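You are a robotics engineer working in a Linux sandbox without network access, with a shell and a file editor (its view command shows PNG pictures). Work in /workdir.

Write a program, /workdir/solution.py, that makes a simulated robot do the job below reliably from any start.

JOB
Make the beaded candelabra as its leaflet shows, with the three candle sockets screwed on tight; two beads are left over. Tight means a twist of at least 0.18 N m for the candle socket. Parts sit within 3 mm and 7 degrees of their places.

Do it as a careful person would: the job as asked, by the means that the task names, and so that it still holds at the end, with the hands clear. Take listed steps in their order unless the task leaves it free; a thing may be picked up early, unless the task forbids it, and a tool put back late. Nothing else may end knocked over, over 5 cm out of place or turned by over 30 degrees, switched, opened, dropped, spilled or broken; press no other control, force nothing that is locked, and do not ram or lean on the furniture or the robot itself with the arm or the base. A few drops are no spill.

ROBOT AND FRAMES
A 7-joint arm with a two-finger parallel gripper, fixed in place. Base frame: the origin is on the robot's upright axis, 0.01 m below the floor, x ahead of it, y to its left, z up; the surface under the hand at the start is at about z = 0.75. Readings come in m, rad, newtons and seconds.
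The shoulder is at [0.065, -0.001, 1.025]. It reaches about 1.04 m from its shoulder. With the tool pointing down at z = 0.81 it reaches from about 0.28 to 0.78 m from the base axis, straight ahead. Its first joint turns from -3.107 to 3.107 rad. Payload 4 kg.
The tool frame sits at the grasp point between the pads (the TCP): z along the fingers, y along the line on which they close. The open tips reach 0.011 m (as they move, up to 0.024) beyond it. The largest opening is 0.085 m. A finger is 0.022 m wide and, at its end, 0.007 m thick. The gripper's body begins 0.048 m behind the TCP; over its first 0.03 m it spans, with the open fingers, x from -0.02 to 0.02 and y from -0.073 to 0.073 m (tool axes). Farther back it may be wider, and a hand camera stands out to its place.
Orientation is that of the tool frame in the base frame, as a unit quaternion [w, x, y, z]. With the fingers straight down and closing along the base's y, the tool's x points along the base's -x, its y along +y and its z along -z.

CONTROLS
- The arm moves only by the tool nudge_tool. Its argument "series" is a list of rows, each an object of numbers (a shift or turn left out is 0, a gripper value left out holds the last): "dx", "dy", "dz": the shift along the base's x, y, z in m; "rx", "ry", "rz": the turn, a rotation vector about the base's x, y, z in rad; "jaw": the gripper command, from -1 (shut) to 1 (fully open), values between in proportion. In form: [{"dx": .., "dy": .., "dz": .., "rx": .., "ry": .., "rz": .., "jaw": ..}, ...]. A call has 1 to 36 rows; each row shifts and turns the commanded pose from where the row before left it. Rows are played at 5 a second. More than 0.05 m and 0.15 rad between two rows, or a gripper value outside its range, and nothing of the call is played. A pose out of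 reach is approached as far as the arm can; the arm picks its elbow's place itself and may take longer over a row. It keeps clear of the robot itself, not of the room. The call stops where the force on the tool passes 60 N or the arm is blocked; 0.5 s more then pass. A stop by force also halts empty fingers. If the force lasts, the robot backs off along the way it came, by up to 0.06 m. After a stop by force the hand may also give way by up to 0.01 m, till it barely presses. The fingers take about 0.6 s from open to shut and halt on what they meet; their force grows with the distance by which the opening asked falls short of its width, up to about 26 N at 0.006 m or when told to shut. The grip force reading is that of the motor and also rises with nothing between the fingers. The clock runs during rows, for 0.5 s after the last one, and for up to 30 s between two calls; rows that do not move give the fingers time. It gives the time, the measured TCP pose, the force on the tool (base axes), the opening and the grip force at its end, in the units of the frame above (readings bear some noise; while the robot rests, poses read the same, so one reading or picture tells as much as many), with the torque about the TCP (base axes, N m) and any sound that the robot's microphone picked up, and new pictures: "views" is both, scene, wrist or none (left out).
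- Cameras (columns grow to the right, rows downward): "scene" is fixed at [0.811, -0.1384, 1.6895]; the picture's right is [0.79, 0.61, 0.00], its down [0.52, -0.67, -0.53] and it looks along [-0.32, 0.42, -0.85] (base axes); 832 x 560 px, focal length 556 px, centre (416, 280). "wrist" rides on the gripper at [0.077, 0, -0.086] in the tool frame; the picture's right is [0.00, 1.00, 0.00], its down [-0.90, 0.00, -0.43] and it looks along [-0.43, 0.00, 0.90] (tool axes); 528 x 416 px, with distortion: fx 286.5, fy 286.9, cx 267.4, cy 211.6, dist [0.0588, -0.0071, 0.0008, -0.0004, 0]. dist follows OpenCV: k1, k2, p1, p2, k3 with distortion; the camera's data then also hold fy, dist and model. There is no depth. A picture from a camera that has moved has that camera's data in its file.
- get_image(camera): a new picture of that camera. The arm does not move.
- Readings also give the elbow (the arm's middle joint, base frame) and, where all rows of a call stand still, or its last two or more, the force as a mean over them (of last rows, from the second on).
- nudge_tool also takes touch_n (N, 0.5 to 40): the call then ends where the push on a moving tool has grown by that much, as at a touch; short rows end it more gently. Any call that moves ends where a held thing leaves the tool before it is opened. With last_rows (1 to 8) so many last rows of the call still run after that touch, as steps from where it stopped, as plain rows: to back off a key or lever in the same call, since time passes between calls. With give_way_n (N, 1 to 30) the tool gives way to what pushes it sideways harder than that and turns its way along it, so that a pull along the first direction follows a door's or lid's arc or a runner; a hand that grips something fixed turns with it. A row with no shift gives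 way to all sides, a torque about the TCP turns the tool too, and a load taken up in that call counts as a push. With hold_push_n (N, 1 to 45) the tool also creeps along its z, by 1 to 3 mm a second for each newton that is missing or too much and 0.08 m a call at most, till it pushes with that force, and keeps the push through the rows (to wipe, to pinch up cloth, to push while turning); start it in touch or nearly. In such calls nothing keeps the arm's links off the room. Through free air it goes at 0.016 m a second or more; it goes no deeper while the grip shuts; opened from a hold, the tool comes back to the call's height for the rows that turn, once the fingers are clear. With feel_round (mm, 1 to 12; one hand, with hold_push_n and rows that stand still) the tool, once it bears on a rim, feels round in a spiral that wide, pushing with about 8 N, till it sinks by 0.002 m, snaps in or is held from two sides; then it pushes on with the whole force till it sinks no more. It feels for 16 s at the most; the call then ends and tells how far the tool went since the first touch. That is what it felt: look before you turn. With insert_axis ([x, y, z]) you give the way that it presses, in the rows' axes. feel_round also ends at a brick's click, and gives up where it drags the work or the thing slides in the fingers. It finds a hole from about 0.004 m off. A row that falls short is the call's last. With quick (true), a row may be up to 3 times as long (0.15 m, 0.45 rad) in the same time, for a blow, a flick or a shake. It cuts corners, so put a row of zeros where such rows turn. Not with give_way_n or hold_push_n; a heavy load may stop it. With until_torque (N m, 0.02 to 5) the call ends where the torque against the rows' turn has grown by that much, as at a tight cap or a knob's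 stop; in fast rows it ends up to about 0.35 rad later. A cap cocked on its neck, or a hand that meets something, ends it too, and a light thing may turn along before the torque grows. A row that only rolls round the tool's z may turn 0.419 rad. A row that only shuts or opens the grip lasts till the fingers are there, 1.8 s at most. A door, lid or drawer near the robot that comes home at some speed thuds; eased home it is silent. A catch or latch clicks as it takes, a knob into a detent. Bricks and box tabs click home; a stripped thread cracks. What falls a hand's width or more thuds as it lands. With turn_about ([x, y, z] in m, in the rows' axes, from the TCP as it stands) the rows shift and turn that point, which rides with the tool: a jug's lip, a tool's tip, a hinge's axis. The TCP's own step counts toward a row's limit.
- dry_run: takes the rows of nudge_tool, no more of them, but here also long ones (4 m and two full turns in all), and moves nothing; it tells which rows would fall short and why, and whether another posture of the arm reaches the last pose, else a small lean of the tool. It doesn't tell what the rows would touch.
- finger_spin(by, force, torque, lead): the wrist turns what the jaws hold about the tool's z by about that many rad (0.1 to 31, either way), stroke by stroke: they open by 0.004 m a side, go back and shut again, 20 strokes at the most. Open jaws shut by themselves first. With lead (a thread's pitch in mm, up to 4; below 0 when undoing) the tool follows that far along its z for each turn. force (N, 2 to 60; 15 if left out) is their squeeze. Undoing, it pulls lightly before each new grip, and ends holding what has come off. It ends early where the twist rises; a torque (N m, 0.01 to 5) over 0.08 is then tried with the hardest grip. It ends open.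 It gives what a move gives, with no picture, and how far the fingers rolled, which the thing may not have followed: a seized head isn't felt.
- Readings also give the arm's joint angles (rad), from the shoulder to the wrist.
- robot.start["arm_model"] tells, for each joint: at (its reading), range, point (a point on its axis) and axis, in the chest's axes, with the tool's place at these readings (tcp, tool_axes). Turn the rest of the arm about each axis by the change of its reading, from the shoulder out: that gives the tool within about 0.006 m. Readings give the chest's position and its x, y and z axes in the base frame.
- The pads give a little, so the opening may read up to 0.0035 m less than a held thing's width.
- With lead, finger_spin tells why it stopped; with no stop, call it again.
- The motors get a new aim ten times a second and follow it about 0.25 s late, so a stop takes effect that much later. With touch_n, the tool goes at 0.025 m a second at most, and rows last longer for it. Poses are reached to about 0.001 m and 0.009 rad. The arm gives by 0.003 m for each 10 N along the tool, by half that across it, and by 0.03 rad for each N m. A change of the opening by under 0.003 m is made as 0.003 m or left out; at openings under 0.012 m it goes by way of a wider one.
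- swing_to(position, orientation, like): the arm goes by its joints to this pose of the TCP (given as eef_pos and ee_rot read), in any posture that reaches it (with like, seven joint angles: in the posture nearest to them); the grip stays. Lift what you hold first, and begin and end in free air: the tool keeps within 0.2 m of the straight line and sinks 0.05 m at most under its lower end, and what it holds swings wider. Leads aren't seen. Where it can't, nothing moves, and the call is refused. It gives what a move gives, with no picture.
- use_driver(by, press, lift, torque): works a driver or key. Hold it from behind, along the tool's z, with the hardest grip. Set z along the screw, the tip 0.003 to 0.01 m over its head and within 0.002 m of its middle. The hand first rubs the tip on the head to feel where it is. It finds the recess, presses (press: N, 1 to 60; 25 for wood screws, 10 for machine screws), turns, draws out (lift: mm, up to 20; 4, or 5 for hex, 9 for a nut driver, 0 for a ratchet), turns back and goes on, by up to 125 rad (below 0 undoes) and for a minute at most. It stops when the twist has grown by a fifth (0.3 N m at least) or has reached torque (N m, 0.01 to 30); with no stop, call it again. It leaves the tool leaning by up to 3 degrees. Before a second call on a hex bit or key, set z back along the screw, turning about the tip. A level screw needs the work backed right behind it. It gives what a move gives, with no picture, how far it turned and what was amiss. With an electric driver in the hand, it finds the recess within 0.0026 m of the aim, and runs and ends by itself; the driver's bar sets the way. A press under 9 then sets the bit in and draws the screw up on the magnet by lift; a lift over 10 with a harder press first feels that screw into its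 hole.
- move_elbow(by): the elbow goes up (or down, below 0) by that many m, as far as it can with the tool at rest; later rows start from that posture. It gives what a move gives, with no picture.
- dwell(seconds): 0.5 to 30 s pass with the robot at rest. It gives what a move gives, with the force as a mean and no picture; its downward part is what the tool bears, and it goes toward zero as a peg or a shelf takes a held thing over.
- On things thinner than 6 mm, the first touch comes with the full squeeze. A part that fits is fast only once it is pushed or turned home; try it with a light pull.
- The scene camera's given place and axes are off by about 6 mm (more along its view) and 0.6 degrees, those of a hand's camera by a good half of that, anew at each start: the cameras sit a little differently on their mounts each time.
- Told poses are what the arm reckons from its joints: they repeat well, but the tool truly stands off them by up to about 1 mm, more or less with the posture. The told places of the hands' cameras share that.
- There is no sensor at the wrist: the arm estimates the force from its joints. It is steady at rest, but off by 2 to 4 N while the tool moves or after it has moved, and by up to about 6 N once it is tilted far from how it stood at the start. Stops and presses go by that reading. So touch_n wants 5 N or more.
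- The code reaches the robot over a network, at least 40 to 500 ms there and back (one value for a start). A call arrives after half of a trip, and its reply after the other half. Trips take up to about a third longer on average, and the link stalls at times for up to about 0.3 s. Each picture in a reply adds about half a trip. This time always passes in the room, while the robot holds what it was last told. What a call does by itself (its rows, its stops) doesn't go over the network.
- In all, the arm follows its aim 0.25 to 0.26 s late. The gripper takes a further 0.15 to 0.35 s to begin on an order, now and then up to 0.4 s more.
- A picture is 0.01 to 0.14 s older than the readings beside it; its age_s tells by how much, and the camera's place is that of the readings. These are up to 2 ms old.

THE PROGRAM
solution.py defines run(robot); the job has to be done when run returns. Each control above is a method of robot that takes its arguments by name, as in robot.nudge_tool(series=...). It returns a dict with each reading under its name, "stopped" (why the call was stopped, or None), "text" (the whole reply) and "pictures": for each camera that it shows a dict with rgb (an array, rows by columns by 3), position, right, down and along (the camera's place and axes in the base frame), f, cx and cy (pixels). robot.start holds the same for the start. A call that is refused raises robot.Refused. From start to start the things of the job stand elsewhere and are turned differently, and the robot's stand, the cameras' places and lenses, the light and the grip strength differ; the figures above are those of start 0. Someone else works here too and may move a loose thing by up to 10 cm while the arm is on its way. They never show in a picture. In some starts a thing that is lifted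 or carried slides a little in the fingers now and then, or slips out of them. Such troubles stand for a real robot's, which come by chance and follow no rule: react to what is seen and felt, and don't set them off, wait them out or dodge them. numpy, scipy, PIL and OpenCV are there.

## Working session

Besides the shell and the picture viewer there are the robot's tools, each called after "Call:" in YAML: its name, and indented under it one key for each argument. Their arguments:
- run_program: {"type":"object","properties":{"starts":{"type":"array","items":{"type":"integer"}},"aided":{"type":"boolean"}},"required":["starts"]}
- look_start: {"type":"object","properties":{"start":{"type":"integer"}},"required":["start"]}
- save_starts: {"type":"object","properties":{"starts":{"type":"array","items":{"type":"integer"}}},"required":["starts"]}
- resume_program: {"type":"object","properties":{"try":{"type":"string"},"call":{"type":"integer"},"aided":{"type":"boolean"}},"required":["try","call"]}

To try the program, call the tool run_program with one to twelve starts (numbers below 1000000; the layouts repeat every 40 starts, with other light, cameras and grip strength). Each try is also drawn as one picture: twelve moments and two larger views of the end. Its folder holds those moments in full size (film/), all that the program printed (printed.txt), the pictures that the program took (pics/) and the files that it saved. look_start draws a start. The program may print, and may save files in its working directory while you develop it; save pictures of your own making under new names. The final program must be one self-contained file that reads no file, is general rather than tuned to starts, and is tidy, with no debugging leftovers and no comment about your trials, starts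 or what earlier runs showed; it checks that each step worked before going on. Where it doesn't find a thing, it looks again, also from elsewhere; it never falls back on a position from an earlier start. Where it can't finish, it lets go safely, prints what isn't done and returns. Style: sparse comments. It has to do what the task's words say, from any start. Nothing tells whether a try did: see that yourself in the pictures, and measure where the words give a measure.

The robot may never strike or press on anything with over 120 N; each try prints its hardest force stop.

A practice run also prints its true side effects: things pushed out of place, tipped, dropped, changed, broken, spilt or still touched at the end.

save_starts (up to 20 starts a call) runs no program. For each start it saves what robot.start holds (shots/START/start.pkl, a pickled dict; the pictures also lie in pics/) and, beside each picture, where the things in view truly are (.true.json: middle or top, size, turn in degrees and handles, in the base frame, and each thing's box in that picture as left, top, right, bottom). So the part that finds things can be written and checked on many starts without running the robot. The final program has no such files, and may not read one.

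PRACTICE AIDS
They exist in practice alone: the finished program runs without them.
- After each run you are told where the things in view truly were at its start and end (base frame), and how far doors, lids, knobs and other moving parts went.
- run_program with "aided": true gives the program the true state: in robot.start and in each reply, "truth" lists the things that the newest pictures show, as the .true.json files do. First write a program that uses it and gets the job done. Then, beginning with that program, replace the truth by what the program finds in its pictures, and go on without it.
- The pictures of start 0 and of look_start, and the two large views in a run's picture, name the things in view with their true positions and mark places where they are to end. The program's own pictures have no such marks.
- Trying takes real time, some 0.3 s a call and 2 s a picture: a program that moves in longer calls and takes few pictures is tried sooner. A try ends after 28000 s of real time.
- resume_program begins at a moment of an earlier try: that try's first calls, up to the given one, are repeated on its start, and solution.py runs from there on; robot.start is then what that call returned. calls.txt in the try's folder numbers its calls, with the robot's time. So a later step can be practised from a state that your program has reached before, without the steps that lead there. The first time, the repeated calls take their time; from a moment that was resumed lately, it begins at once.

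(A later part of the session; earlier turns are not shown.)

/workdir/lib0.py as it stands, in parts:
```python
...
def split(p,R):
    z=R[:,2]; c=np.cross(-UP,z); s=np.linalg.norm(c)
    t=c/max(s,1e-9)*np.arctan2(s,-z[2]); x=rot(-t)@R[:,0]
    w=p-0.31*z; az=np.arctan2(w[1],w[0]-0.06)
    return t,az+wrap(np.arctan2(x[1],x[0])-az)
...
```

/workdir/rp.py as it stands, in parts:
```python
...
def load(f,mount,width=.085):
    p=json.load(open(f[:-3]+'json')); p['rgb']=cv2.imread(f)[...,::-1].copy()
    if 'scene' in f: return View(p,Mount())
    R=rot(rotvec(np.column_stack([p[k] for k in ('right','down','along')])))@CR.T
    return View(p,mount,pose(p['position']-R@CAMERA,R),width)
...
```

```bash
cd /workdir && export OMP_NUM_THREADS=1 OPENBLAS_NUM_THREADS=1 && cat > t41.py <<'EOF'
import pickle,glob,numpy as np
for d in sorted(glob.glob('runs/0[12][0-9]_start28')+glob.glob('runs/0[12][0-9]_start35')+glob.glob('runs/02[79]_start1[69]')+glob.glob('runs/029_start2*'),key=lambda d:(d.split('start')[1],d)):
    try: L=pickle.load(open(d+'/log.pkl','rb'))
    except Exception: continue
    R=[e[2] for e in L if isinstance(e[2],dict)]
    gf=max(r.get('gripper_force',0) for r in R)
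    seen={}
    for r in R:
        T=r.get('truth')
        if not T: continue
        if isinstance(T,dict): T=T.get('things') or [t for v in T.values() for t in (v['things'] if isinstance(v,dict) else v)]
        for t in T:
            if 'socket' in t['name'] and t['centre'][2]>.85: seen[tuple(np.round(np.array(t['centre'][:2])*25))]=(t['centre'],t['yaw'])
            if 'base' in t['name'] or 'candelabra' in t['name']: seen['b']=('base',t['yaw'])
    print(d,'grip',gf,len(L),list(seen.values()))
EOF
timeout 500 python t41.py | cut -c1-330; head -3 runs/025_start28/printed.txt | cut -c1-200; head -3 runs/025_start28/calls.txt; grep -n finger_spin runs/025_start28/calls.txt | head -3;  grep -n finger_spin runs/029_start28/calls.txt | head -3; cat addmodel.py; tail -2 runs/025_start28/printed.txt | cut -c1-60
```

```text
runs/029_start16 grip 32.5 749 [([0.354, 0.478, 0.873], 67.0), ([0.481, 0.364, 0.873], -34.0)]
runs/027_start19 grip 23.6 894 [([0.376, 0.426, 0.887], -160.0), ([0.492, 0.301, 0.887], -22.0)]
runs/029_start2 grip 22.7 1418 [([0.437, 0.462, 0.892], -62.0), ([0.562, 0.347, 0.892], -148.0)]
runs/018_start28 grip 20.5 640 [([0.516, -0.142, 0.877], 149.0), ([0.506, -0.134, 0.876], -53.0), ([0.491, -0.133, 0.875], -59.0), ([0.496, -0.048, 0.924], -72.0)]
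runs/020_start28 grip 20.3 90 []
runs/021_start28 grip 20.7 56 [([0.505, -0.159, 0.876], -51.0)]
runs/022_start28 grip 20.5 132 [([0.516, -0.142, 0.876], -41.0)]
runs/023_start28 grip 20.3 170 [([0.514, -0.142, 0.876], -52.0)]
runs/024_start28 grip 20.0 55 [([0.517, -0.142, 0.876], -40.0)]
runs/025_start28 grip 20.6 400 [([0.51, -0.142, 0.876], -48.0)]
runs/027_start28 grip 20.6 727 [([0.516, -0.142, 0.876], -59.0), ([0.514, -0.057, 0.924], -64.0)]
runs/029_start28 grip 20.7 1514 [([0.515, -0.141, 0.876], -49.0), ([0.514, -0.056, 0.924], -58.0)]
runs/029_start28 grip 20.7 1514 [([0.515, -0.141, 0.876], -49.0), ([0.514, -0.056, 0.924], -58.0)]
runs/029_start29 grip 40.6 696 [([0.557, 0.337, 0.886], -131.0), ([0.671, 0.211, 0.886], -162.0)]
runs/027_start35 grip 26.5 926 [([0.356, 0.42, 0.89], 70.0), ([0.356, 0.421, 0.875], 62.0), ([0.475, 0.3, 0.875], -144.0), ([0.475, 0.299, 0.89], -135.0)]
runs/029_start35 grip 26.7 1212 [([0.357, 0.422, 0.875], 96.0), ([0.475, 0.3, 0.875], -148.0), ([0.474, 0.299, 0.875], -149.0)]
  #1 finge 0 {'by': 20, 'lead': 1.25, 'torque': 0.15} t=1261.6 p=[0.5162, -0.1422, 0.8896] F=[-1.0, -0.9, 1.2] w=0.0407 the twist at the wrist rose to the torque asked for {'fingers rolled': 9.442, 's
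  #2 nudge 1 {'views': 'wrist'} t=1262.5 p=[0.5161, -0.1422, 0.8895] F=[-1.0, -1.0, 1.2] w=0.0407   real=1.1
Q spin 0.15 the twist at the wrist rose to the torque asked for 9.442 6 (-35.0, [0.516, -0.142, 0.876], [-32.0, -113.0])
1 0.9 s nudge_tool
2 2.2 s nudge_tool
3 6.0 s move_elbow
333:333 823.8 s finger_spin
334:334 877.8 s finger_spin
335:335 941.3 s finger_spin
373:373 851.3 s finger_spin
374:374 903.2 s finger_spin
462:462 1007.3 s finger_spin
import pickle,numpy as np,sys
m=pickle.load(open(sys.argv[1]+'/slim.pkl','rb'))[0][2]['arm_model']
open('/workdir/solution.py','a').write('\nMODEL='+repr({k:np.array(v).tolist() for k,v in m.items()})+'\n')
real time 1524
                                                            
```

```bash
cd /workdir && cmp solution.py runs/041_start6003/solution.py && echo "identical to the file run in 041" && python -c "import solution" && grep -n "^import\|^from" solution.py && grep -n "#" solution.py | cut -c1-140; grep -n "print(" solution.py | cut -c1-150; grep -nci "truth\|pickle\|imwrite\|note(" solution.py
```

```text
identical to the file run in 041
2:from collections import Counter, namedtuple
3:from contextlib import suppress
4:from copy import copy
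5:from functools import lru_cache
6:from itertools import combinations, islice, product
8:import cv2
9:import numpy as np
10:from scipy import ndimage
11:from scipy.spatial import ConvexHull
12:from scipy.spatial.transform import Rotation
53:# ---------------------------------------------------------------- the kit
116:# round the mat, clear of the walls beyond the tray and the leaflet
119:# the leaflet's steps in their order: rod, colour, shape
206:# ---------------------------------------------------------------- pictures
208:# hue range in degrees, and the saturations over which a colour sets in, once the mat is balanced to grey
425:# ---------------------------------------------------------------- the arm
614:# ---------------------------------------------------------------- finding things
893:# ---------------------------------------------------------------- planning
901:# rest: the part's pose after setting it down for a better grip, or None if this grip can thread it
1176:# ---------------------------------------------------------------- the job
1181:# twists in N m: the socket is down, it is as tight as asked, it needs no more
1184:# the wrist's roll in rad at the two ends of a stroke, clear of its limits
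1187:# offsets in mm, in the tool's x and y, at which a bore is tried on its rod
1190:# tool poses over the mat: x, y, z, yaw and pitch; the first three face the leaflet
1208:    # ---- moving about
1238:    # ---- getting to know the table
1328:    # ---- picking
1458:    # ---- building
1611:                print(f"Trying again: {trouble}")
1636:        print("The candelabra is built.")
1639:        print(f"Stopped: {reason}. Not done: {', '.join(left) or 'putting a left-over bead back'}.")
1641:        print(f"Not sure: the fingers slipped on the socket on rod {rod + 1} before it took {TIGHT} N m.")
0
```

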